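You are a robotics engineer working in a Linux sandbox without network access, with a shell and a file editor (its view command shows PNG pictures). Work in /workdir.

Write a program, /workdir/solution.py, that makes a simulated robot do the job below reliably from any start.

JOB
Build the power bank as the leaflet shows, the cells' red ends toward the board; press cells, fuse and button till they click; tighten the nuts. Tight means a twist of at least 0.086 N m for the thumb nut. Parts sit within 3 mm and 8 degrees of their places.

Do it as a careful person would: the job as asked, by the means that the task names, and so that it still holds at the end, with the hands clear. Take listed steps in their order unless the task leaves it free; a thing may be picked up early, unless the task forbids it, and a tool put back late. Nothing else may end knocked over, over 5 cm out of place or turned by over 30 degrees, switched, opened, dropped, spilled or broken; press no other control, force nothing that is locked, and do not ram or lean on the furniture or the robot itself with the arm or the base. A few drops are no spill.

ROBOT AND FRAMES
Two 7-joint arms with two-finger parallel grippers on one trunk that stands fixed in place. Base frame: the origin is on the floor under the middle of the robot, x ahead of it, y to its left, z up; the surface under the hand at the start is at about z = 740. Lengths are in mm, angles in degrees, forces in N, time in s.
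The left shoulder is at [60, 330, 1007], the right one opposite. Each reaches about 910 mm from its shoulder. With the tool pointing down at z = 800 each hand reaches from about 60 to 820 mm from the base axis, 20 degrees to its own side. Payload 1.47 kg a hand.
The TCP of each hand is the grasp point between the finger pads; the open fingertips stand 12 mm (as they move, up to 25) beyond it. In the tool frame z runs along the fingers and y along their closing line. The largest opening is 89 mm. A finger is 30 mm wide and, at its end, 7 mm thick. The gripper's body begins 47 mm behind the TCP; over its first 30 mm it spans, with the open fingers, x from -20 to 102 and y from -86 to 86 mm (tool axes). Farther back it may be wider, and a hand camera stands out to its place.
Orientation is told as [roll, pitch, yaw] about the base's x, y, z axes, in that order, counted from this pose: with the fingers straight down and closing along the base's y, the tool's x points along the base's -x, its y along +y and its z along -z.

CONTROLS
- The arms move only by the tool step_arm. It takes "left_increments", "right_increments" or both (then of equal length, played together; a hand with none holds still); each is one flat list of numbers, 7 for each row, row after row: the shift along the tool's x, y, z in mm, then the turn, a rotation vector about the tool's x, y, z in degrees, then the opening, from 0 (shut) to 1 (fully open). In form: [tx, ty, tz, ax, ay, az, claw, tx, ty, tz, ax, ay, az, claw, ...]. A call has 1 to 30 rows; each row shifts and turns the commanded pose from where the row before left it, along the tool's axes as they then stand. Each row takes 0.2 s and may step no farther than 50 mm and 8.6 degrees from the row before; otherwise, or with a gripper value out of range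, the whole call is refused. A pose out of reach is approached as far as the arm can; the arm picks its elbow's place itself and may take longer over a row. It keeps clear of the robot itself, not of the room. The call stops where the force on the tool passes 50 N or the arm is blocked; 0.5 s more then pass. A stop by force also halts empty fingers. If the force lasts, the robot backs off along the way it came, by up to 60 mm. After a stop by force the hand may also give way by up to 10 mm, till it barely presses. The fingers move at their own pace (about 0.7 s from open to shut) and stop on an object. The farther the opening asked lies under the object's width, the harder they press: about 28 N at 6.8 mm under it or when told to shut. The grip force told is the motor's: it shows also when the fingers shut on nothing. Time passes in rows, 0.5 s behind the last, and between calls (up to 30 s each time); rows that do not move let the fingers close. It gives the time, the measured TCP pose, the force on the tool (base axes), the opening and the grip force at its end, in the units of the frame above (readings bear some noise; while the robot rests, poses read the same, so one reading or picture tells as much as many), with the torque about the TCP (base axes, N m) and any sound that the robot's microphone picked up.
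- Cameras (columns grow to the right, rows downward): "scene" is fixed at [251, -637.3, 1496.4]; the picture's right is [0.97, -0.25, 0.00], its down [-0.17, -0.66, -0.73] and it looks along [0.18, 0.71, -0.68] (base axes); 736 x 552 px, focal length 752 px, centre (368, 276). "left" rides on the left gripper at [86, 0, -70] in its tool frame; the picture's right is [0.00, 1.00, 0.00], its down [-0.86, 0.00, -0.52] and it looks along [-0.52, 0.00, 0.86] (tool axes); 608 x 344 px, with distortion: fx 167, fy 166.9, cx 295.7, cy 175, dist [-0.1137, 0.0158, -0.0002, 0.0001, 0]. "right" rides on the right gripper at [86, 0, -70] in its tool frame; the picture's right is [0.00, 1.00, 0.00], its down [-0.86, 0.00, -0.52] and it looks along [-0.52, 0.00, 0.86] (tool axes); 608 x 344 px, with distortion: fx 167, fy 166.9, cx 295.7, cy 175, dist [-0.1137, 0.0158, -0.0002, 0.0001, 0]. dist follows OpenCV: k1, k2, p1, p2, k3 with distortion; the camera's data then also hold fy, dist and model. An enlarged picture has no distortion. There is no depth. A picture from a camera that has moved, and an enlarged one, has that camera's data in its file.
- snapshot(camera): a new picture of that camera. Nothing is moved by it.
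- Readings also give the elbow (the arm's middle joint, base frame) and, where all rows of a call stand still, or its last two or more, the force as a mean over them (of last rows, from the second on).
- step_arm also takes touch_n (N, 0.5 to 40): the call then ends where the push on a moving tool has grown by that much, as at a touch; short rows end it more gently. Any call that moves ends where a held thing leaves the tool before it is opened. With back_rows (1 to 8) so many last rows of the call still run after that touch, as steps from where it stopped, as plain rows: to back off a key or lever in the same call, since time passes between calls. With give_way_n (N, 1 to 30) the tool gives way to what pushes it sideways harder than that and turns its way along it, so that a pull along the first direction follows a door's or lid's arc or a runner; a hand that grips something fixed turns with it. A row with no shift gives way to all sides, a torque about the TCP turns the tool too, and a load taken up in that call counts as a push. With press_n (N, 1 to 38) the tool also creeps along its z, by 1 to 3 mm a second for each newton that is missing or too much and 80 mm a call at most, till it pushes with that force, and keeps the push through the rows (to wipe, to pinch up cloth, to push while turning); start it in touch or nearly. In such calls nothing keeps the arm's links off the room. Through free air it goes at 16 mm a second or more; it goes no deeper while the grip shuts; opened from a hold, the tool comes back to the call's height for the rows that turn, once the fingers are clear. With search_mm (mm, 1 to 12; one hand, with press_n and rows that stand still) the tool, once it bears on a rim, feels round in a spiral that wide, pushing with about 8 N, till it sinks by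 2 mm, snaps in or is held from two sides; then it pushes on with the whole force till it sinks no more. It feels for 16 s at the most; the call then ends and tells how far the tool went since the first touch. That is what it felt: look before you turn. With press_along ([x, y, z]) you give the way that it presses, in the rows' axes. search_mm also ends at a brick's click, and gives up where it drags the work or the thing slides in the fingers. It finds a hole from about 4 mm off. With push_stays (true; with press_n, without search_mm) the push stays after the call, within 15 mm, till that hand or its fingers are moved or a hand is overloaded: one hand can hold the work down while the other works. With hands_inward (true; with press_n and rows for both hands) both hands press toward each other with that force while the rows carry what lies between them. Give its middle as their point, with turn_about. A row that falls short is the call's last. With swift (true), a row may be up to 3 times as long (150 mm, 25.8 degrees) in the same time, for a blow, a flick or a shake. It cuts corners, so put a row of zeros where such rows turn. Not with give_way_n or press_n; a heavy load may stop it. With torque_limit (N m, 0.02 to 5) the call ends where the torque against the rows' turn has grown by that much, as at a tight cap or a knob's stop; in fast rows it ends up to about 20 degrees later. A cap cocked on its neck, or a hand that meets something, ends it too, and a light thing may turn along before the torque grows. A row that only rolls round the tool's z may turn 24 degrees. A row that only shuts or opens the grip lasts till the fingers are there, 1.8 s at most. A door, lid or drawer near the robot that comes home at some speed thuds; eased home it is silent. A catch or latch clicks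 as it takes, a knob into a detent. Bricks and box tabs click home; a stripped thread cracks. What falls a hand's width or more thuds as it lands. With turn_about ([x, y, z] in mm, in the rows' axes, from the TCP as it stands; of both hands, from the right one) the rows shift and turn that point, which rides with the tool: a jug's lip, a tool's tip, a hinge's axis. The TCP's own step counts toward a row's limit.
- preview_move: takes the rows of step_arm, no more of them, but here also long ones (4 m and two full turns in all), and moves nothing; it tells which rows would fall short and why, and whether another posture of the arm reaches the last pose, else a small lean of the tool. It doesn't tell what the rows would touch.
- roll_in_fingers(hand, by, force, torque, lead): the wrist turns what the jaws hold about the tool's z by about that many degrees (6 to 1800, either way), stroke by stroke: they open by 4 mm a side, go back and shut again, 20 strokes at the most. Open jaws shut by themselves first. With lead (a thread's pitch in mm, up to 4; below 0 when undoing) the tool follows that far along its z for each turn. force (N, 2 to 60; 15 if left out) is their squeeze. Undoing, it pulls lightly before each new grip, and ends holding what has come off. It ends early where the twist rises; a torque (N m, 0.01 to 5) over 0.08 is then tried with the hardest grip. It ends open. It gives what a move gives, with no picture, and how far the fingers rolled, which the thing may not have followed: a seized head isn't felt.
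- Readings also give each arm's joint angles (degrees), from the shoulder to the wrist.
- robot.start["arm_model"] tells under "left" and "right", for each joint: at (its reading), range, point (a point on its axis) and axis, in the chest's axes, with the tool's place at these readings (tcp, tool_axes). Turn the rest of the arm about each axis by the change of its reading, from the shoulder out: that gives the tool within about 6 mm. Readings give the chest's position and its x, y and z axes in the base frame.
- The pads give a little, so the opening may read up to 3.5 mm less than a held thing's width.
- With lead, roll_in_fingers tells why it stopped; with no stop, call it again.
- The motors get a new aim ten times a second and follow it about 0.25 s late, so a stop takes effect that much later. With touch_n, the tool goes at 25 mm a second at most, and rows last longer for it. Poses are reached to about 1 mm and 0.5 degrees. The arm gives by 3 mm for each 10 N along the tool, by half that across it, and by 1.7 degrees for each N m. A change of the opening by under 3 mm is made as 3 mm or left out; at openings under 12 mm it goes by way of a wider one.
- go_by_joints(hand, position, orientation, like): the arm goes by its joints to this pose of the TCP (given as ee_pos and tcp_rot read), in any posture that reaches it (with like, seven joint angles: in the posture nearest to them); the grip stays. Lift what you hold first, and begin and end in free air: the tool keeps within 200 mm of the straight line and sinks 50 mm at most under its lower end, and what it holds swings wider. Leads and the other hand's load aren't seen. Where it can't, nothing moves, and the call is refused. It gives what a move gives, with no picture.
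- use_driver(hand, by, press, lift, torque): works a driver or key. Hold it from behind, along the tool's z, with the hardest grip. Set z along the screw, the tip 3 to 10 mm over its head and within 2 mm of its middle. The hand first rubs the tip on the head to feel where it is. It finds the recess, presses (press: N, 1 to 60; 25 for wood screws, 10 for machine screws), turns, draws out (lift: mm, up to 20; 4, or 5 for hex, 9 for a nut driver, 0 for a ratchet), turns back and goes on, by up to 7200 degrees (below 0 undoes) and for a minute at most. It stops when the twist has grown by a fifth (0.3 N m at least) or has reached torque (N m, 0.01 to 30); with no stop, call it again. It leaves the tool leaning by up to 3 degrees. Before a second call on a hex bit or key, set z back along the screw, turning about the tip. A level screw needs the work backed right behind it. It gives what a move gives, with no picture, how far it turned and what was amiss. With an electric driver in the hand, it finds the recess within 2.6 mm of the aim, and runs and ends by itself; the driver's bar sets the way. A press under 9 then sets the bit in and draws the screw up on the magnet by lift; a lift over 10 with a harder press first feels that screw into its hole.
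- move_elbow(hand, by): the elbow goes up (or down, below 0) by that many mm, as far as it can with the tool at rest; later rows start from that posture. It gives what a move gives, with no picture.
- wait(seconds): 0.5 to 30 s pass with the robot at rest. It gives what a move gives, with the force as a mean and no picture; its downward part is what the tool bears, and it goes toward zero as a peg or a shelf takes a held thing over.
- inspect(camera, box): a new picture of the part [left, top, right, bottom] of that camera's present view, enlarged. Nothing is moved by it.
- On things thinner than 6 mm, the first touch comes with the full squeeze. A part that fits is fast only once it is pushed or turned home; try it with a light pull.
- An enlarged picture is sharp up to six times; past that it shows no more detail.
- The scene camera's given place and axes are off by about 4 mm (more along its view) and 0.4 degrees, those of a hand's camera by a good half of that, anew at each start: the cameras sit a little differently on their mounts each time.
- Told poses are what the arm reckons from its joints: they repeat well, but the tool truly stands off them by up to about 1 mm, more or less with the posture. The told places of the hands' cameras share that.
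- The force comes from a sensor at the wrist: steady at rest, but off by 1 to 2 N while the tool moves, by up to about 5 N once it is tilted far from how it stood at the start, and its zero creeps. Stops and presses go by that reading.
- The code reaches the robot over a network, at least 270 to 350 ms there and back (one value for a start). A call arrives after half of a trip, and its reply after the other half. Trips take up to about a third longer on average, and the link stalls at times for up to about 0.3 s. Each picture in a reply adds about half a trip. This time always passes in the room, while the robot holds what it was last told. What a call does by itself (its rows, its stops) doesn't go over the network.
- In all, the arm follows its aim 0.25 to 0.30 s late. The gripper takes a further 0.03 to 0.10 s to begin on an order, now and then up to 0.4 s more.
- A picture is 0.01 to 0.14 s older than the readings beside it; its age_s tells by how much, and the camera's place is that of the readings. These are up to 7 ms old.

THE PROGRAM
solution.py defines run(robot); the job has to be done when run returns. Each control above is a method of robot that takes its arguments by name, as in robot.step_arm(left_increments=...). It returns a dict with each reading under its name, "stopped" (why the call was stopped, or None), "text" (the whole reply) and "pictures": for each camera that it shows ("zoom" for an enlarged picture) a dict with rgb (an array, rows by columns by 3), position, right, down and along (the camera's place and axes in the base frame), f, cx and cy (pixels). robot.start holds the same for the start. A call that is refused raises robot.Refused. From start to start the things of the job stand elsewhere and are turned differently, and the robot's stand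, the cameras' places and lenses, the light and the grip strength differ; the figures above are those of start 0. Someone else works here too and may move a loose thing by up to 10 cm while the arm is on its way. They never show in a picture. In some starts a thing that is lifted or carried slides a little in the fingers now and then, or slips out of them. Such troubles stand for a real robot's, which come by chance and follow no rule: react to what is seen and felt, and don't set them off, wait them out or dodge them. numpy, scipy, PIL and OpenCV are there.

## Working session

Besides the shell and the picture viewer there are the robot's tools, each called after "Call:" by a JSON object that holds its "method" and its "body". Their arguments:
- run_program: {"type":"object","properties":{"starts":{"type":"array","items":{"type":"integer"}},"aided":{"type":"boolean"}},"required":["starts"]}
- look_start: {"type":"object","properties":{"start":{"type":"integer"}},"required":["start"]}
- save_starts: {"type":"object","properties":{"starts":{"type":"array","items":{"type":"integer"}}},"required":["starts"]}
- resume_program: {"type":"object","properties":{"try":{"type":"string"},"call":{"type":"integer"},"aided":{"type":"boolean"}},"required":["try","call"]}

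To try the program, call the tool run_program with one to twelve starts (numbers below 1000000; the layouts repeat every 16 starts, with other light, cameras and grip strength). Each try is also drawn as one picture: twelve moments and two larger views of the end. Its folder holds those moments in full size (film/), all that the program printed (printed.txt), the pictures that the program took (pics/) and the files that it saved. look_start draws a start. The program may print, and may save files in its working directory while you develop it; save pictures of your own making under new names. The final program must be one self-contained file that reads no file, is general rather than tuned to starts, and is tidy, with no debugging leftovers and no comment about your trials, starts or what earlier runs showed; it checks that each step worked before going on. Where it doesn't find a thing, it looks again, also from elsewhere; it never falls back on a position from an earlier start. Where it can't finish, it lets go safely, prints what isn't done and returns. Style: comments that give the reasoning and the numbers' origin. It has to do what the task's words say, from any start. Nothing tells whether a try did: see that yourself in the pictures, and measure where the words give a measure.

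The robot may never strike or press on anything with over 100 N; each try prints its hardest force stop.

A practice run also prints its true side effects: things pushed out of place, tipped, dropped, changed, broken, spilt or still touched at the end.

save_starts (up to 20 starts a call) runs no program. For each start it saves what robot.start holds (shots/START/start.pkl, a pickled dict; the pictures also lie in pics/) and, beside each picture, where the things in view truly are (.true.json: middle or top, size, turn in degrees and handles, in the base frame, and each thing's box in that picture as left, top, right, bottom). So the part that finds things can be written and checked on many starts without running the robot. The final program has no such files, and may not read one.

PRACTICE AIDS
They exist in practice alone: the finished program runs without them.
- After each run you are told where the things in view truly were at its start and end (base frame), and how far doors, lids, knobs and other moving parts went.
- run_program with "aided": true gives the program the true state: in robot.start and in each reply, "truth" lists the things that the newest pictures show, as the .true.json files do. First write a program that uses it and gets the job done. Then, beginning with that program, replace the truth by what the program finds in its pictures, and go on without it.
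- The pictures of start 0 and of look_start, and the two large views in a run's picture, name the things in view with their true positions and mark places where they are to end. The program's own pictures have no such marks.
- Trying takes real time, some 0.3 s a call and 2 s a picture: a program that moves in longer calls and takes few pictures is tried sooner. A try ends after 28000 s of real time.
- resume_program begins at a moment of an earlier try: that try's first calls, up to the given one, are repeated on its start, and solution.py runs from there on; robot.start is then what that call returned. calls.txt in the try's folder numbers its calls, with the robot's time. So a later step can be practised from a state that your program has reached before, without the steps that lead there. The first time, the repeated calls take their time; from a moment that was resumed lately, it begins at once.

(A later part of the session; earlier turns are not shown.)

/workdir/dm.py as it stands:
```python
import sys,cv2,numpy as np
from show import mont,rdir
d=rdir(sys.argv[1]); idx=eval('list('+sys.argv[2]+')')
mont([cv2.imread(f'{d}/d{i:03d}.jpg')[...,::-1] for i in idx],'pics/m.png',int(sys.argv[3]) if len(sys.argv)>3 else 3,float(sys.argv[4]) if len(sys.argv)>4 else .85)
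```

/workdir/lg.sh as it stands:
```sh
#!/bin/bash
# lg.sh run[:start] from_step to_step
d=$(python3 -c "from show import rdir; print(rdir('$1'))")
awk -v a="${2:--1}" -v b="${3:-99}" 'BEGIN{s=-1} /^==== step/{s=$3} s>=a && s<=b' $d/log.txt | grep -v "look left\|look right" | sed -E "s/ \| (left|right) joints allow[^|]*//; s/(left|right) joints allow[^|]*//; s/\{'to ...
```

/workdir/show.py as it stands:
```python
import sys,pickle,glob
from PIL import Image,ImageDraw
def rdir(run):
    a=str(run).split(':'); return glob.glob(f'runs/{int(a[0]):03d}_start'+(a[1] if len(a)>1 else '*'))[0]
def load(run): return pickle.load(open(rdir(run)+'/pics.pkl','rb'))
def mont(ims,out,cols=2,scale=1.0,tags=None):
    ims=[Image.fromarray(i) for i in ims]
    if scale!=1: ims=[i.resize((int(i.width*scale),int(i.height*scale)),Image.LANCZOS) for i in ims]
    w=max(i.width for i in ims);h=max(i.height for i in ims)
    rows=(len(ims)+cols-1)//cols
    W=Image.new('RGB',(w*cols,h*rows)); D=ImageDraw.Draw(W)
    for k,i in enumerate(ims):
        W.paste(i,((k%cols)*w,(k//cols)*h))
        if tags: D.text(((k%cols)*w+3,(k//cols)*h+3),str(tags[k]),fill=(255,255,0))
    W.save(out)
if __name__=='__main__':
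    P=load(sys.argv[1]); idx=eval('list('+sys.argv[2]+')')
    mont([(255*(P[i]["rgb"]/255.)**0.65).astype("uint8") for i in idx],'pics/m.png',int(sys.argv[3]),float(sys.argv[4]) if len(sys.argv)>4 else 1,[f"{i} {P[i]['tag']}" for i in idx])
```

View /workdir/pics/m.png

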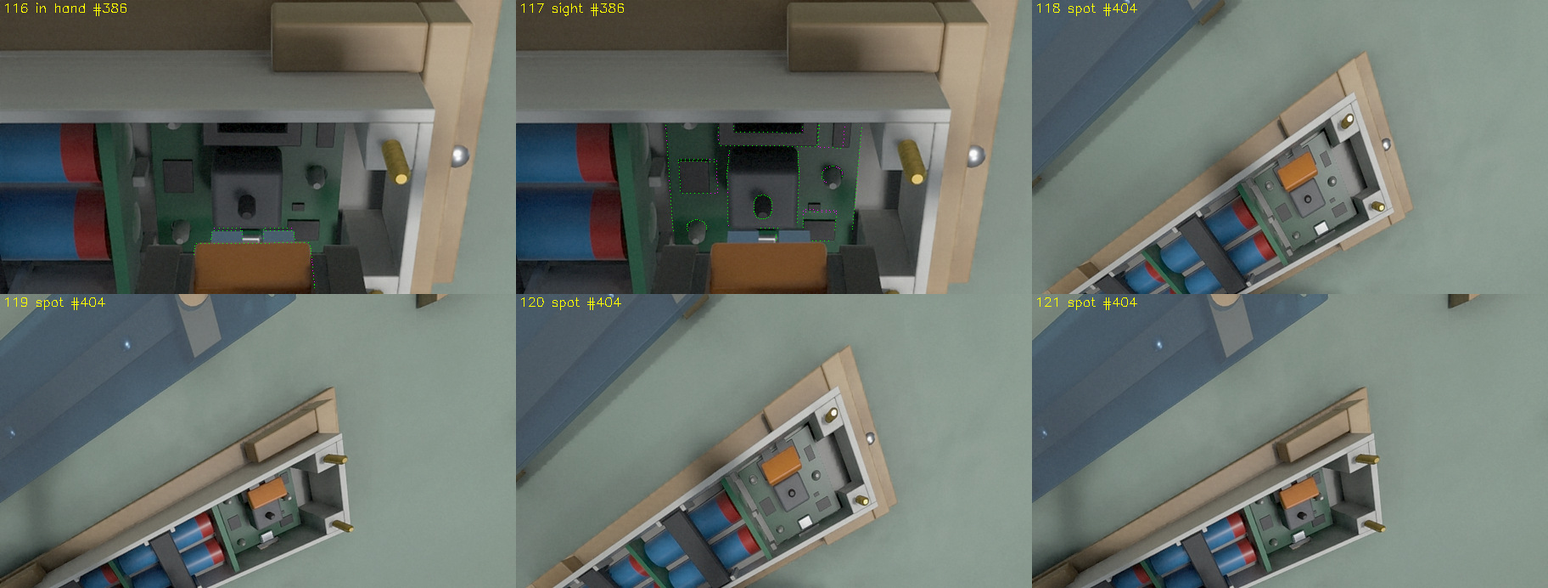

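```bash
cd /workdir && W=330 ./lg.sh 29:32 13 17 | grep -v "@ spot\|last word" | sed -E "s/\{'by'[^}]*\}//; s/ F \[/ F[/" | head -110 | cut -c1-300
```

```text
==== step 13 thumb nut call 427 t862.8 cpu 114
#428 t866.6 l 7  [241.4 -55.6 854.4] [-0.3 0.0 105.0] F[-0.2 -0.2 -0.6] w 88.8 J3 37 J7 -8 
#430 t868.9 l 4  [167.9 -105.6 854.1] [-0.3 0.0 105.0] F[-0.5 -0.3 -0.7] w 88.8 J3 42 J7 7 
  @ plan left seat 0.01 24.8 [ 263.2  -137.16  767.47] 118.79 
#432 t873.1 l 4  [262.4 -135.3 824.0] [-0.1 2.1 118.9] F[-0.2 -0.3 -1.0] w 24.7 J3 33 J7 17 
  @ measure [ 263.83 -137.44  745.05    0.01    0.      2.55] 0.33 [d142]
  @ plan left seat 0.01 24.8 [ 263.86 -137.44  767.78] 107.54 
#434 t876.0 l 2  [264.3 -137.1 820.1] [0.2 0.0 107.7] F[-0.3 -0.3 -0.8] w 24.7 J3 34 J7 6 
#435 t879.7 l 14 T3 [263.7 -137.1 768.5] [-0.2 -0.1 107.7] F[-0.5 -0.3 -0.5] w 24.7 J3 30 J7 11 
#436 t881.0 l 1  [263.7 -137.1 768.5] [-0.2 -0.1 107.7] F[-0.4 -0.2 -0.5] w 16.1 J3 30 J7 11 
#437 t882.7 l 4  [264.3 -137.5 829.4] [-0.2 -0.1 107.7] F[-0.3 -0.4 -0.7] w 16.1 J3 34 J7 6 
#438 t884.6 l 5  [387.4 -48.4 840.4] [0.2 0.2 134.4] F[-0.2 -0.4 -1.0] w 16.1 J3 27 J7 11 
  @ in hand [   0.4     0.     23.44    0.   -179.91    0.  ] [   0.43    0.43   23.62   -0.   -179.99    0.  ] 0.88 [d143]
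  @ sight [388.44 -49.61 739.8   -0.12   0.35 134.4 ] 0.61 [0.11 0.1  0.1 ] [d144]
#440 t886.4 l 1  [388.6 -49.3 836.2] [0.2 0.2 134.4] F[-0.5 -0.4 -0.7] w 16.1 J3 27 J7 11 
#441 t890.1 l 18 T3 [388.4 -48.3 815.1] [0.1 -0.4 134.4] F[-0.6 -0.3 -2.7] w 16.1 J3 26 J7 12 | stopped in row 14 (left hand): TOUCH
  @ lowered 4.17 [-0.53 -0.45 -4.17] 
#442 t909.9 l roll_in_fingers  [388.8 -47.9 815.0] [0.3 0.1 114.1] F[-0.4 -0.3 -0.5] w 0.0 J3 28 J7 -7 fingers rolled: 200.0 | strokes: 2 | stopped: the grip shut on nothing
  @ SETBACK it did not come tight 
#443 t910.9 l 1  [388.7 -47.7 825.4] [0.2 0.2 114.1] F[-0.3 -0.5 -0.9] w 0.0 J3 28 J7 -8 
#444 t912.7 l 4  [328.1 11.6 854.8] [0.1 0.1 134.9] F[-0.1 -0.6 -0.6] w 88.8 J3 30 J7 4 
#446 t914.9 l 4  [288.4 -70.6 855.4] [0.0 0.0 135.3] F[-0.2 -0.5 -0.7] w 88.8 J3 34 J7 21 
  @ plan left seat 0.01 24.8 [ 319.16 -107.6   768.03] 119.8 
#448 t918.5 l 3  [319.7 -107.5 823.6] [0.1 0.0 119.7] F[-0.4 -0.4 -0.5] w 24.5 J3 32 J7 10 
  @ measure [ 319.94 -107.55  745.08    0.05    0.04    3.54] 0.24 [d147]
  @ SETBACK it is no longer where it was 
#450 t921.6 l 4  [275.5 -33.0 855.1] [-0.1 0.1 120.2] F[-0.2 -0.7 -0.5] w 88.8 J3 38 J7 0 
#452 t924.0 l 4  [216.9 -101.8 854.8] [-0.1 0.0 119.8] F[-0.3 -0.4 -0.6] w 88.8 J3 41 J7 16 
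  @ plan left seat 0.01 24.8 [ 319.84 -108.06  767.84] 121.6 
#454 t928.0 l 4  [320.5 -107.9 823.9] [0.2 -0.1 121.4] F[0.0 -0.6 -0.7] w 24.7 J3 34 J7 12 
  @ measure [ 320.1  -107.67  744.97    0.03    0.03    7.1 ] 0.33 [d150]
  @ plan left seat 0.01 24.8 [ 320.14 -107.63  767.69] 127.1 
#456 t930.6 l 1  [320.1 -107.7 820.5] [0.2 -0.1 127.3] F[0.1 -0.5 -0.7] w 24.7 J3 32 J7 18 
#457 t934.3 l 14 T3 [320.0 -107.6 766.8] [0.2 -0.1 127.3] F[0.0 -0.6 -0.8] w 24.7 J3 29 J7 22 
#458 t935.6 l 1  [320.1 -107.8 767.2] [-0.4 0.0 127.3] F[-0.3 -0.4 -0.8] w 16.1 J3 28 J7 22 
#459 t937.3 l 4  [320.3 -107.8 828.0] [-0.3 0.0 127.2] F[-0.4 -0.2 -1.4] w 16.1 J3 32 J7 18 
#460 t939.0 l 4  [387.3 -48.9 839.1] [0.0 0.1 134.4] F[-0.2 -0.5 -0.7] w 16.1 J3 30 J7 12 
  @ in hand [ -0.13   0.    22.23  -0.   179.95  -0.  ] [ -0.03   0.46  21.84   0.   179.88  -0.01] 0.87 [d151]
  @ sight [389.32 -49.15 739.82  -0.12   0.05 134.4 ] 0.74 [0.11 0.1  0.1 ] [d152]
#462 t940.8 l 1  [389.6 -48.6 835.0] [0.0 0.1 134.4] F[0.1 -0.3 -0.9] w 16.1 J3 29 J7 12 
#463 t944.6 l 18 T3 [388.7 -48.8 812.8] [0.0 0.1 134.4] F[-0.5 -0.7 -0.4] w 16.1 J3 28 J7 14 | stopped in row 15 (left hand): TOUCH
  @ lowered 3.65 [-0.66  0.66 -3.65] 
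#464 t1005.2 l roll_in_fingers  [387.2 -48.2 811.6] [0.5 -0.2 -66.2] F[0.0 -0.2 -1.0] w 24.7 J3 58 J7 -171 fingers rolled: 1100.0 | strokes: 7
#465 t1080.7 l roll_in_fingers  [388.1 -48.3 809.5] [-0.2 -0.8 -8.6] F[0.1 0.0 -0.9] w 24.0 J3 46 J7 -120 fingers rolled: 1044.0 | strokes: 8 | stopped: the twist at the wrist rose to the torque asked for
#466 t1081.7 l 1  [388.0 -47.4 824.3] [-0.2 -0.8 -8.6] F[0.0 -0.2 -1.3] w 24.0 J3 47 J7 -121 
#467 t1083.5 l 2  [386.8 -48.9 839.7] [0.3 0.0 -8.7] F[0.2 -0.1 -0.8] w 88.8 J3 49 J7 -123 
  @ check [ 0.57  0.55  0.   -0.1  -0.14 -0.24] 0.86 0.9 [d153]
==== step 14 thumb nut call 468 t1083.5 cpu 124
#469 t1088.7 l 18  [219.2 14.2 854.9] [-0.1 0.1 119.8] F[-0.2 0.2 -0.9] w 88.8 J3 52 J7 -13 
#471 t1091.0 l 4  [160.7 -55.2 855.6] [0.2 0.0 120.3] F[0.1 0.0 -1.3] w 88.8 J3 69 J7 5 
  @ plan left seat 0.04 24.8 [261.24 -60.6  767.49] 121.7 
#473 t1097.5 l 15  [460.2 330.5 979.8] [0.1 0.1 180.0] F[-0.5 -0.2 -1.2] w 24.7 J3 18 J7 -4 
#474 t1099.0 l go_by_joints {'position': [460.1 330.25 979.9] 'orientation': [0 0 180] 'like': [0 0 0 115 0 65 0]} [460.0 330.1 979.8] [0.0 0.1 179.9] F[-0.3 0.1 -0.9] w 24.7 J3 -0 J7 -0 
#475 t1102.9 l 15  [260.7 -61.3 824.9] [0.2 0.1 121.6] F[-0.1 0.3 -1.2] w 24.7 J3 32 J7 10 
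  @ measure [261.44 -60.26 745.39   0.02   0.     4.23] 0.29 [d156]
  @ plan left seat 0.04 24.8 [261.46 -60.23 768.1 ] 124.23 
#477 t1105.4 l 1  [261.7 -59.4 821.1] [0.0 -0.3 124.2] F[-0.2 0.3 -1.0] w 24.7 J3 32 J7 12 
#478 t1109.0 l 14 T3 [262.3 -59.7 768.3] [0.0 -0.2 124.2] F[0.1 -0.2 -1.1] w 24.7 J3 28 J7 18 
#479 t1110.3 l 1  [262.3 -59.7 768.4] [0.0 -0.2 124.2] F[0.3 -0.2 -1.1] w 15.6 J3 28 J7 18 
#480 t1112.0 l 4  [261.6 -60.1 829.2] [0.0 -0.1 124.2] F[-0.2 0.1 -1.2] w 15.6 J3 32 J7 12 
#481 t1114.5 l 8  [427.5 159.7 840.2] [0.0 -0.2 149.5] F[-0.1 0.1 -1.0] w 15.6 J3 14 J7 -6 
  @ in hand [   0.04    0.     23.02   -0.   -179.83   -0.  ] [   0.04    0.45   23.59   -0.   -179.89   -0.  ] 0.84 [d157]
  @ sight [427.09 159.95 739.81   0.26  -0.06 149.5 ] 0.8 [0.11 0.09 0.1 ] [d158]
#483 t1116.2 l 1  [427.2 160.4 836.3] [0.0 -0.2 149.5] F[0.0 0.1 -1.0] w 15.6 J3 14 J7 -6 
#484 t1119.7 l 18 T3 [427.0 160.2 816.7] [0.0 -0.2 149.5] F[-0.4 -0.1 -0.8] w 15.6 J3 14 J7 -5 | stopped in row 13 (left hand): TOUCH
  @ lowered 5.81 [-0.23  0.29 -5.81] 
#485 t1179.6 l roll_in_fingers  [426.1 159.0 814.4] [0.3 -0.4 -0.9] F[-0.1 0.3 -1.2] w 24.0 J3 19 J7 -154 fingers rolled: 1050.0 | strokes: 7
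#486 t1248.1 l roll_in_fingers  [426.6 159.7 813.0] [-0.7 -0.4 -1.4] F[0.0 0.1 -1.2] w 24.0 J3 18 J7 -156 fingers rolled: 1080.0 | strokes: 7
#487 t1279.5 l roll_in_fingers  [426.4 159.4 813.0] [-0.1 0.6 153.2] F[0.3 0.6 -0.9] w 24.0 J3 13 J7 -1 fingers rolled: 183.0 | strokes: 4 | stopped: the twist at the wrist rose to the torque asked for
#488 t1280.6 l 1  [425.9 159.5 824.7] [-0.1 0.7 153.2] F[-0.2 0.7 -0.9] w 24.0 J3 13 J7 -1 
#489 t1281.9 l 2  [428.3 158.6 839.3] [0.0 0.3 153.1] F[-0.2 0.9 -0.9] w 88.8 J3 13 J7 -2 
  @ check [-1.42  0.28  0.07  0.04  0.35 -0.06] 0.93 0.87 [d159]
==== step 15 thumb nut call 490 t1281.9 cpu 128
#491 t1285.5 l 9  [161.6 40.0 855.1] [0.0 0.0 135.3] F[0.4 0.3 -0.5] w 88.8 J3 33 J7 11 
#493 t1287.6 l 4  [122.8 -41.1 855.2] [0.0 0.0 135.3] F[-0.1 0.5 -0.8] w 88.8 J3 45 J7 27 
  @ plan left seat 0.07 24.8 [218.27 -19.22 768.03] 119.52 
#495 t1292.5 l 4  [218.5 -19.4 824.5] [0.2 -0.1 119.7] F[0.1 0.4 -0.6] w 24.7 J3 36 J7 3 
  @ measure [218.38 -19.   745.38   0.     0.01   0.71] 0.54 [d162]
  @ plan left seat 0.07 24.8 [218.4  -18.96 768.09] 120.71 
#497 t1295.5 l 1  [218.1 -19.4 820.7] [0.1 -0.2 120.5] F[0.0 0.5 -0.7] w 24.7 J3 36 J7 5 
#498 t1299.2 l 14 T3 [218.6 -19.6 767.6] [0.1 -0.2 120.5] F[-0.1 0.7 -0.6] w 24.7 J3 33 J7 14 
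#499 t1300.7 l 1  [218.5 -19.4 767.7] [0.1 -0.2 120.5] F[0.0 0.5 -0.7] w 14.9 J3 33 J7 14 
#500 t1302.3 l 4  [218.2 -18.8 827.4] [0.2 -0.2 120.5] F[-0.3 0.2 -0.9] w 14.9 J3 36 J7 4 
#501 t1304.6 l 7  [426.3 -48.4 840.1] [0.1 0.2 134.7] F[-0.1 0.6 -1.3] w 14.9 J3 24 J7 9 
  @ in hand [  -0.36   -0.     22.33   -0.   -179.81   -0.  ] [   0.2     0.45   22.49    0.   -179.94   -0.  ] 0.8 [d163]
  @ sight [426.76 -48.99 739.81  -0.18   0.23 134.7 ] 0.72 [0.11 0.1  0.1 ] [d164]
#503 t1306.5 l 1  [426.4 -48.9 836.4] [0.1 0.2 134.7] F[0.0 0.1 -0.9] w 14.9 J3 24 J7 9 
#504 t1310.5 l 18 T3 [427.0 -48.4 813.3] [0.0 -0.3 134.2] F[0.2 0.2 0.0] w 14.9 J3 23 J7 10 | stopped in row 16 (left hand): TOUCH
  @ lowered 3.51 [-0.08 -0.13 -3.51] 
#505 t1370.3 l roll_in_fingers  [426.1 -48.1 811.7] [0.4 -0.6 -56.1] F[-0.1 0.7 -0.4] w 24.0 J3 53 J7 -165 fingers rolled: 1090.0 | strokes: 7
#506 t1439.1 l roll_in_fingers  [426.5 -48.4 810.9] [-0.3 -1.0 -56.1] F[-0.4 0.3 -0.4] w 24.0 J3 52 J7 -166 fingers rolled: 1080.0 | strokes: 7
#507 t1458.1 l roll_in_fingers  [426.9 -47.6 811.0] [-0.3 0.8 111.1] F[0.3 0.4 -0.4] w 24.0 J3 22 J7 -14 fingers rolled: 1.0 | strokes: 2 | stopped: the twist at the wrist rose to the torque asked for
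#508 t1459.2 l 1  [426.7 -47.2 824.4] [-0.3 0.8 111.0] F[0.0 0.6 0.1] w 24.0 J3 23 J7 -15 
#509 t1460.4 l 2  [426.2 -49.2 839.7] [-0.1 0.1 111.1] F[0.2 0.5 -0.1] w 88.8 J3 23 J7 -15 
  @ check [ 1.06  0.74 -0.1   0.16  0.02  0.33] 0.9 0.88 [d165]
==== step 16 thumb nut call 510 t1460.4 cpu 133
#511 t1465.7 l 18  [300.3 500.3 999.8] [-0.1 0.0 -145.0] F[0.1 0.4 -0.4] w 88.8 J3 -12 J7 7 
#512 t1469.0 r 12  [426.2 -253.6 854.7] [-0.1 -0.2 -165.0] F[0.7 0.2 0.1] w 88.8 J3 2 J7 -4 
#514 t1471.2 r 4  [478.3 -328.8 855.0] [0.2 -0.1 -165.0] F[0.8 -0.1 0.3] w 88.8 J3 -4 J7 -14 
#516 t1480.4 r 12  [589.6 -199.5 1039.9] [0.1 0.1 -89.9] F[0.6 0.1 0.2] w 88.8 J3 4 J7 -76 
#517 t1484.7 l 17  [589.6 199.3 1040.2] [0.1 0.1 90.0] F[0.0 0.7 -0.8] w 88.8 J3 2 J7 -76 
#526 t1494.9 l 17  [300.5 501.1 1000.9] [0.2 0.1 -145.1] F[0.4 0.6 -0.1] w 88.8 J3 -12 J7 7 
#527 t1498.0 r 11  [530.4 -254.5 855.1] [0.3 0.0 -164.9] F[0.4 -0.1 0.1] w 88.8 J3 -2 J7 -6 
#529 t1500.2 r 4  [537.8 -163.9 855.4] [-0.2 -0.1 -164.9] F[0.6 0.2 0.0] w 88.8 J3 2 J7 4 
#531 t1508.1 r 14  [299.2 -499.8 999.9] [0.0 0.0 145.0] F[0.7 0.1 0.1] w 88.8 J3 -20 J7 13 
#532 t1512.3 l 16  [254.5 -13.0 853.4] [0.0 -0.2 120.0] F[0.1 0.6 -0.4] w 88.8 J3 34 J7 -3 
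#534 t1514.5 l 4  [344.0 3.8 853.8] [0.1 -0.1 120.0] F[0.0 0.7 -0.6] w 88.8 J3 28 J7 -10 
  @ plan left seat 0.07 24.8 [290.89 -87.55 765.99] 119.22 
#536 t1519.2 l 5  [290.5 -87.2 824.0] [0.1 0.0 119.1] F[0.1 0.5 -0.3] w 24.7 J3 31 J7 9 
  @ measure [291.71 -87.64 744.11   0.02  -0.    -2.21] 0.26 [d184]
```

```bash
cd /workdir && W=330 ./lg.sh 29:32 16 17 | grep -v "@ spot\|last word" | sed -E "s/\{'by'[^}]*\}//; s/ F \[/ F[/" | sed -n 19,200p | grep -v "^#[0-9]* t[0-9.]* [lr] [0-9]*  \[" | cut -c1-260; echo ======; W=330 ./lg.sh 29:37 13 17 | grep -v "last word" | sed -E "s/\{'by'[^}]*\}//; s/ F \[/ F[/" | head -50 | cut -c1-220
```

```text
  @ in hand [ -0.08   0.    23.39 180.    -0.    -0.28] [ -0.07   0.37  24.28 180.     0.    -0.22] 0.71 [d185]
  @ sight [388.69 159.49 739.81   0.09  -0.16 149.6 ] 0.81 [0.11 0.09 0.1 ] [d186]
#545 t1537.0 l 18 T3 [389.2 159.5 815.6] [0.4 -0.3 149.6] F[-0.6 0.5 0.1] w 14.9 J3 16 J7 -5 | stopped in row 15 (left hand): TOUCH
  @ lowered 4.01 [ 0.29  0.1  -4.01] 
#546 t1555.3 l roll_in_fingers  [388.3 159.8 816.1] [0.2 -0.2 179.6] F[-0.6 0.6 0.6] w 9.1 J3 17 J7 25 fingers rolled: 150.0 | strokes: 2 | stopped: the grip shut on nothing
  @ SETBACK it did not come tight 
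  @ plan right turn 1.86 24.8 [365.85 171.08 780.52] -29.72 [d189]
  @ plan right seat 0.16 24.8 [387.49 160.26 808.33] -120.93 
  @ measure [387.6  160.16 785.52  -0.07  -0.01  -1.61] 0.75 [d192]
  @ plan right seat 0.16 24.8 [387.63 160.17 808.26] -121.61 
#560 t1583.7 r 10 T3 [387.8 160.5 807.9] [-0.1 0.2 -121.4] F[0.6 -0.1 0.2] w 24.7 J3 19 J7 6 
  @ in hand [ -0.42   0.    22.36 180.    -0.     0.42] [ -0.52   0.28  22.79 180.    -0.     0.56] 0.77 [d193]
  @ sight [ 387.55  160.01  739.65    0.24   -0.43 -120.1 ] 0.58 [0.1  0.13 0.1 ] [d194]
#566 t1593.9 r 18 T3 [387.3 160.1 808.4] [0.0 0.3 -120.1] F[0.8 0.1 0.0] w 15.6 J3 19 J7 5 
  @ lowered -1.37 [-0.47  0.04  1.37] 
#567 t1654.8 r roll_in_fingers  [387.2 159.9 808.0] [-0.2 -0.1 49.5] F[0.4 -0.2 0.3] w 24.0 J3 -24 J7 176 fingers rolled: 1090.0 | strokes: 7
#568 t1722.4 r roll_in_fingers  [388.7 159.3 808.5] [0.9 -0.4 48.9] F[0.4 -0.1 0.3] w 24.0 J3 -23 J7 175 fingers rolled: 1080.0 | strokes: 7
#569 t1790.2 r roll_in_fingers  [388.6 158.6 809.5] [1.2 -0.5 48.7] F[0.4 0.3 0.1] w 24.0 J3 -23 J7 175 fingers rolled: 1080.0 | strokes: 7
#570 t1858.3 r roll_in_fingers  [388.3 157.9 810.7] [1.7 -0.5 48.0] F[0.5 -0.1 0.3] w 24.0 J3 -24 J7 175 fingers rolled: 1080.0 | strokes: 7
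#571 t1926.0 r roll_in_fingers  [389.1 157.5 812.1] [2.4 -0.4 46.9] F[0.5 0.0 0.3] w 24.0 J3 -24 J7 175 fingers rolled: 1080.0 | strokes: 7
#572 t2000.0 r roll_in_fingers  [388.7 157.7 815.5] [2.9 -0.9 46.1] F[0.4 0.3 0.0] w 23.5 J3 -25 J7 175 fingers rolled: 1080.0 | strokes: 7
  @ SETBACK it did not come tight 
  @ found in seat 16 
#579 t2016.5 r 8 T3 [387.2 159.9 808.6] [0.0 0.0 -90.1] F[0.4 0.4 0.3] w 24.7 J3 8 J7 -30 
#580 t2077.6 r roll_in_fingers  [387.5 157.8 810.0] [0.3 -0.9 49.0] F[0.1 0.1 -0.1] w 24.0 J3 -25 J7 175 fingers rolled: 1120.0 | strokes: 7
#581 t2146.1 r roll_in_fingers  [388.5 157.1 810.5] [0.1 -0.8 48.3] F[0.2 -0.2 0.0] w 24.0 J3 -26 J7 176 fingers rolled: 1080.0 | strokes: 7
#582 t2214.3 r roll_in_fingers  [389.1 158.3 811.1] [-0.3 -0.9 47.2] F[0.2 0.1 0.0] w 24.0 J3 -29 J7 176 fingers rolled: 1080.0 | strokes: 7
#583 t2282.7 r roll_in_fingers  [387.6 159.9 811.8] [-0.7 -0.6 46.9] F[0.3 -0.1 0.2] w 24.0 J3 -31 J7 176 fingers rolled: 1080.0 | strokes: 7
#584 t2350.5 r roll_in_fingers  [386.1 160.8 812.5] [-0.4 0.0 46.2] F[-0.1 0.2 0.4] w 24.0 J3 -33 J7 175 fingers rolled: 1080.0 | strokes: 7
#585 t2418.0 r roll_in_fingers  [386.3 158.5 813.4] [-1.1 0.0 55.1] F[0.2 0.0 0.5] w 23.3 J3 -18 J7 174 fingers rolled: 1070.0 | strokes: 7
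  @ SETBACK it did not come tight 
  @ found in seat 16 
#592 t2433.8 r 8 T3 [386.4 159.7 808.0] [0.0 -0.1 -90.0] F[0.2 -0.3 0.5] w 24.7 J3 16 J7 -26 
#593 t2494.7 r roll_in_fingers  [388.6 158.0 808.2] [-0.1 -0.6 49.8] F[-0.1 0.0 0.4] w 24.0 J3 -24 J7 175 fingers rolled: 1120.0 | strokes: 7
#594 t2562.6 r roll_in_fingers  [389.3 159.0 809.2] [-0.2 -0.4 49.5] F[0.0 -0.2 0.5] w 24.0 J3 -25 J7 175 fingers rolled: 1080.0 | strokes: 7
#595 t2631.2 r roll_in_fingers  [388.0 158.4 809.4] [-0.2 -0.5 48.5] F[-0.2 -0.1 0.6] w 24.0 J3 -26 J7 175 fingers rolled: 1080.0 | strokes: 7
#596 t2699.2 r roll_in_fingers  [387.8 158.4 811.5] [-0.2 -0.3 48.3] F[-0.3 0.0 0.6] w 24.0 J3 -27 J7 175 fingers rolled: 1080.0 | strokes: 7
#597 t2766.5 r roll_in_fingers  [388.4 158.8 811.8] [0.1 0.2 47.7] F[-0.1 -0.3 0.4] w 24.0 J3 -27 J7 176 fingers rolled: 1080.0 | strokes: 7
#598 t2834.1 r roll_in_fingers  [386.2 158.5 812.3] [0.3 -0.2 47.1] F[0.0 0.0 0.4] w 24.0 J3 -30 J7 175 fingers rolled: 1080.0 | strokes: 7
  @ SETBACK it did not come tight 
======
==== step 13 thumb nut call 379 t783.5 cpu 91
#380 t787.1 l 5  [274.6 -2.6 855.5] [0.1 0.1 119.8] F[-0.2 0.3 0.1] w 88.9 J3 35 J7 -6 
#382 t789.4 l 4  [318.6 -78.0 854.9] [0.2 -0.2 119.8] F[-0.4 0.1 0.3] w 88.9 J3 35 J7 5 
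  @ spot thumb nut [318.8  -78.2  745.7    0.01  -0.02  -0.48] 0.83 [d114]
  @ spot thumb nut [318.8  -78.2  745.7    0.01  -0.02  -0.48] 0.83 [d115]
  @ plan left seat 0.0 24.8 [318.8  -78.21 768.43] 119.52 
#384 t793.2 l 3  [317.9 -77.8 824.3] [0.0 -0.2 119.3] F[-0.3 0.4 0.4] w 24.7 J3 33 J7 7 
  @ measure [318.8  -78.23 745.53   0.04  -0.02   3.55] 0.81 [d116]
  @ plan left seat 0.0 24.8 [318.8  -78.26 768.26] 123.54 
#386 t795.8 l 1  [319.1 -78.3 820.7] [0.0 -0.1 123.8] F[-0.5 0.1 0.2] w 24.7 J3 32 J7 11 
#387 t799.5 l 14 T3 [319.0 -77.6 768.1] [0.0 -0.1 123.7] F[-0.3 0.1 0.3] w 24.7 J3 28 J7 16 
#388 t800.8 l 1  [319.0 -77.6 768.2] [0.0 -0.1 123.7] F[-0.3 0.2 0.4] w 14.8 J3 28 J7 16 
#389 t802.3 l 3  [319.3 -77.6 828.4] [0.0 -0.2 123.8] F[-0.1 0.5 -0.1] w 14.8 J3 32 J7 11 
#390 t803.9 l 3  [389.0 -47.5 840.1] [-0.2 0.4 134.9] F[-0.2 0.1 0.0] w 14.8 J3 28 J7 12 
  @ in hand [   0.47    0.     22.66 -180.     -0.      0.11] [ -0.03   0.41  22.41 180.    -0.    -0.09] 0.8 [d117]
  @ sight [390.23 -47.62 740.2   -0.55  -0.03 134.9 ] 0.8 [0.1 0.1 0.1] [d118]
#392 t805.6 l 1  [390.4 -48.1 836.3] [0.0 -0.1 134.8] F[-0.1 0.1 0.1] w 14.8 J3 28 J7 12 
#393 t809.0 l 18 T3 [390.9 -48.0 817.3] [0.0 -0.1 134.8] F[-0.2 0.0 0.4] w 14.8 J3 27 J7 13 | stopped in row 12 (left hand): TOUCH
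  @ lowered 7.41 [ 0.73  0.09 -7.41] 
#394 t828.4 l roll_in_fingers  [391.4 -47.3 822.0] [-0.6 -0.5 115.2] F[-0.5 0.4 0.7] w 0.0 J3 29 J7 -5 fingers rolled: 200.0 | strokes: 2 | stopped: the grip shut on nothing
  @ SETBACK it did not come tight 
#395 t830.3 l 4  [329.2 13.1 854.4] [-0.1 0.1 135.0] F[-0.4 0.1 0.1] w 88.9 J3 31 J7 5 
#397 t832.6 l 4  [390.3 -48.0 854.7] [-0.2 0.0 134.9] F[-0.2 0.3 0.1] w 88.9 J3 29 J7 12 
  @ spot thumb nut [381.65 -37.67 747.8  -49.29 -79.87 -49.29] 0.8 [d119]
  @ spot thumb nut [381.65 -37.67 747.8  -49.29 -79.87 -49.29] 0.8 [d120]
  @ spot thumb nut [385.09 -38.24 789.47  87.21 -55.67  87.16] 0.61 [d121]
  @ spot thumb nut [385.09 -38.24 789.47  87.21 -55.67  87.16] 0.61 [d122]
  @ plan right turn 0.73 24.8 [378.15 -23.28 810.2 ] -65.11 
#399 t840.0 l 17  [298.7 499.6 999.4] [0.0 -0.1 -145.0] F[-0.6 0.2 0.1] w 88.9 J3 -12 J7 7 
#400 t843.7 r 14  [324.2 -99.0 854.1] [-0.1 -0.2 -134.9] F[0.5 0.5 0.4] w 88.9 J3 -50 J7 12 
#402 t846.1 r 4  [386.0 -38.6 854.8] [-0.1 -0.2 -135.0] F[0.4 0.4 0.5] w 88.9 J3 -57 J7 -9 
  @ spot thumb nut [383.64 -41.53 766.9  -49.98 -79.57 -49.98] 0.83 [d123]
  @ spot thumb nut [383.64 -41.53 766.9  -49.98 -79.57 -49.98] 0.83 [d124]
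  @ plan right turn 22.39 19.0 [390.8  -56.39 790.12] 115.73 [d125]
#404 t852.3 r 15  [391.6 -56.4 824.7] [0.0 0.1 115.6] F[0.2 0.6 0.5] w 19.2 J3 -69 J7 86 
  @ measure [383.84 -42.35 765.63 -46.95 -72.11 -53.96] 0.69 [d126]
  @ plan right turn 29.88 19.0 [391.76 -60.23 786.34] 113.87 [d127]
#406 t854.7 r 2  [393.8 -64.0 819.6] [-0.1 -7.8 113.8] F[0.3 1.1 0.3] w 19.2 J3 -65 J7 78 
#407 t856.6 r 10 T3 [392.5 -63.3 807.2] [-0.1 -7.8 113.8] F[0.5 0.3 1.4] w 19.2 J3 -62 J7 76 | stopped in row 5 (right hand): TOUCH
  @ SETBACK the fingers met something on the way down 
#408 t857.7 r 1  [392.4 -62.8 826.5] [-0.1 -7.7 113.9] F[0.3 0.9 0.2] w 19.2 J3 -67 J7 81 
#409 t861.1 r 12  [460.8 -330.6 978.9] [-0.2 -0.1 179.8] F[0.1 0.6 0.3] w 88.9 J3 -65 J7 34 
#410 t863.9 r go_by_joints {'position': [460.4 -330.3 979.45] 'orientation': [0 0 180] 'like': [0 0 0 115 0 65 0]} [460.4 -329.9 979.3] [0.0 0.0 -179.8] F[0.3 0.5 0.3] w 88.9 J3 -0 J7 -0 
#411 t867.0 r 11  [324.6 -99.2 854.9] [0.0 0.0 -135.2] F[0.6 0.6 0.4] w 88.9 J3 19 J7 -9 
#413 t869.3 r 4  [385.6 -37.9 855.1] [0.0 0.0 -135.2] F[0.2 0.6 0.4] w 88.9 J3 21 J7 -2 
  @ spot thumb nut [382.88 -41.47 760.83 -50.66 -79.28 -50.66] 0.8 [d128]
  @ spot thumb nut [382.88 -41.47 760.83 -50.66 -79.28 -50.66] 0.8 [d129]
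  @ plan right turn 42.79 19.0 [389.81 -56.45 781.55] 114.84 [d130]
#415 t875.0 r 15  [390.1 -56.6 825.0] [0.2 -0.1 115.0] F[0.3 0.6 0.4] w 18.5 J3 15 J7 106 
  @ measure [382.87 -41.45 760.77 -50.44 -79.37 -50.44] 0.8 [d131]
```

```bash
cd /workdir && python3 dm.py 29:32 '[142,143,144,150,151,153,184,185,192]' 3 .85; W=200 ./lg.sh 28:3 13 17 | grep -B1 -A3 lowered | sed -E "s/\{'by'[^}]*\}//" | cut -c1-200
```

```text
#397 t850.1 r 18 T3 [387.4 -149.9 814.7] [0.0 0.0 -149.8] F [0.8 2.2 -3.5] w 16.0 J3 22 J7 -3 | stopped in row 14 (right hand): TOUCH
  @ lowered 4.2 [ 0.37 -0.02 -4.2 ] 
#398 t910.1 r roll_in_fingers  [388.7 -149.3 812.9] [-0.5 -0.1 49.4] F [1.2 0.9 -0.6] w 25.0 J3 20 J7 159 fingers rolled: 1060.0 | strokes: 7
#399 t978.0 r roll_in_fingers  [387.8 -149.4 810.3] [-0.8 0.6 59.0] F [1.1 1.0 -0.5] w 24.0 J3 18 J7 151 fingers rolled: 1070.0 | strokes: 7
#400 t1017.2 r roll_in_fingers  [388.2 -149.3 809.8] [0.7 -0.3 -126.2] F [0.9 1.0 -0.6] w 24.0 J3 15 J7 -24 fingers rolled: 218.0 | strokes: 5 | stopped: the twi
--
#417 t1049.1 r 18 T3 [427.1 58.1 812.9] [0.2 0.3 -134.6] F [1.4 1.5 -0.2] w 16.0 J3 19 J7 9 | stopped in row 15 (right hand): TOUCH
  @ lowered 3.56 [ 0.06  0.25 -3.56] 
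#418 t1109.3 r roll_in_fingers  [427.0 57.6 811.6] [0.0 -0.5 34.3] F [1.6 0.9 -0.4] w 24.0 J3 -38 J7 176 fingers rolled: 1090.0 | strokes: 7
#419 t1177.0 r roll_in_fingers  [426.6 57.5 810.2] [-0.2 -0.6 33.8] F [1.6 0.7 -0.3] w 24.0 J3 -40 J7 175 fingers rolled: 1080.0 | strokes: 7
#420 t1196.6 r roll_in_fingers  [426.3 57.7 810.2] [0.0 0.6 -169.9] F [1.6 0.5 -0.5] w 24.0 J3 -9 J7 33 fingers rolled: 11.0 | strokes: 2 | stopped: the twist at
--
#438 t1233.0 l 18 T3 [427.9 -148.2 814.6] [0.1 0.3 134.6] F [-0.2 -0.1 0.3] w 15.7 J3 -26 J7 -5 | stopped in row 16 (left hand): TOUCH
  @ lowered 3.67 [ 0.04 -0.34 -3.67] 
#439 t1293.0 l roll_in_fingers  [427.2 -148.0 812.7] [-0.1 -0.4 -56.2] F [0.2 -0.4 0.0] w 25.0 J3 43 J7 -163 fingers rolled: 1090.0 | strokes: 7
#440 t1369.5 l roll_in_fingers  [427.1 -148.0 810.6] [-0.3 0.8 -10.5] F [0.3 0.1 0.6] w 24.0 J3 39 J7 -120 fingers rolled: 1044.0 | strokes: 8 | stopped: the twi
#441 t1370.6 l 1  [427.2 -147.5 824.2] [-0.3 0.8 -10.5] F [-0.1 0.1 0.2] w 24.0 J3 40 J7 -120 
--
#459 t1406.8 l 18 T3 [388.4 60.3 814.5] [0.1 -0.7 134.5] F [0.0 -0.2 0.3] w 16.0 J3 19 J7 -3 | stopped in row 15 (left hand): TOUCH
  @ lowered 3.52 [-0.02 -0.11 -3.52] 
#460 t1466.9 l roll_in_fingers  [387.6 60.2 812.5] [0.5 0.0 -56.5] F [0.3 -0.2 0.0] w 25.0 J3 69 J7 -175 fingers rolled: 1090.0 | strokes: 7
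#461 t1534.4 l roll_in_fingers  [388.0 59.3 810.1] [0.8 -0.4 -57.0] F [0.1 -0.5 -0.2] w 25.3 J3 68 J7 -176 fingers rolled: 1080.0 | strokes: 7
#462 t1556.5 l roll_in_fingers  [387.9 59.0 809.4] [-0.4 0.5 140.0] F [0.1 -0.4 0.1] w 24.0 J3 36 J7 7 fingers rolled: 41.0 | strokes: 2 | stopped: the twist at 
```

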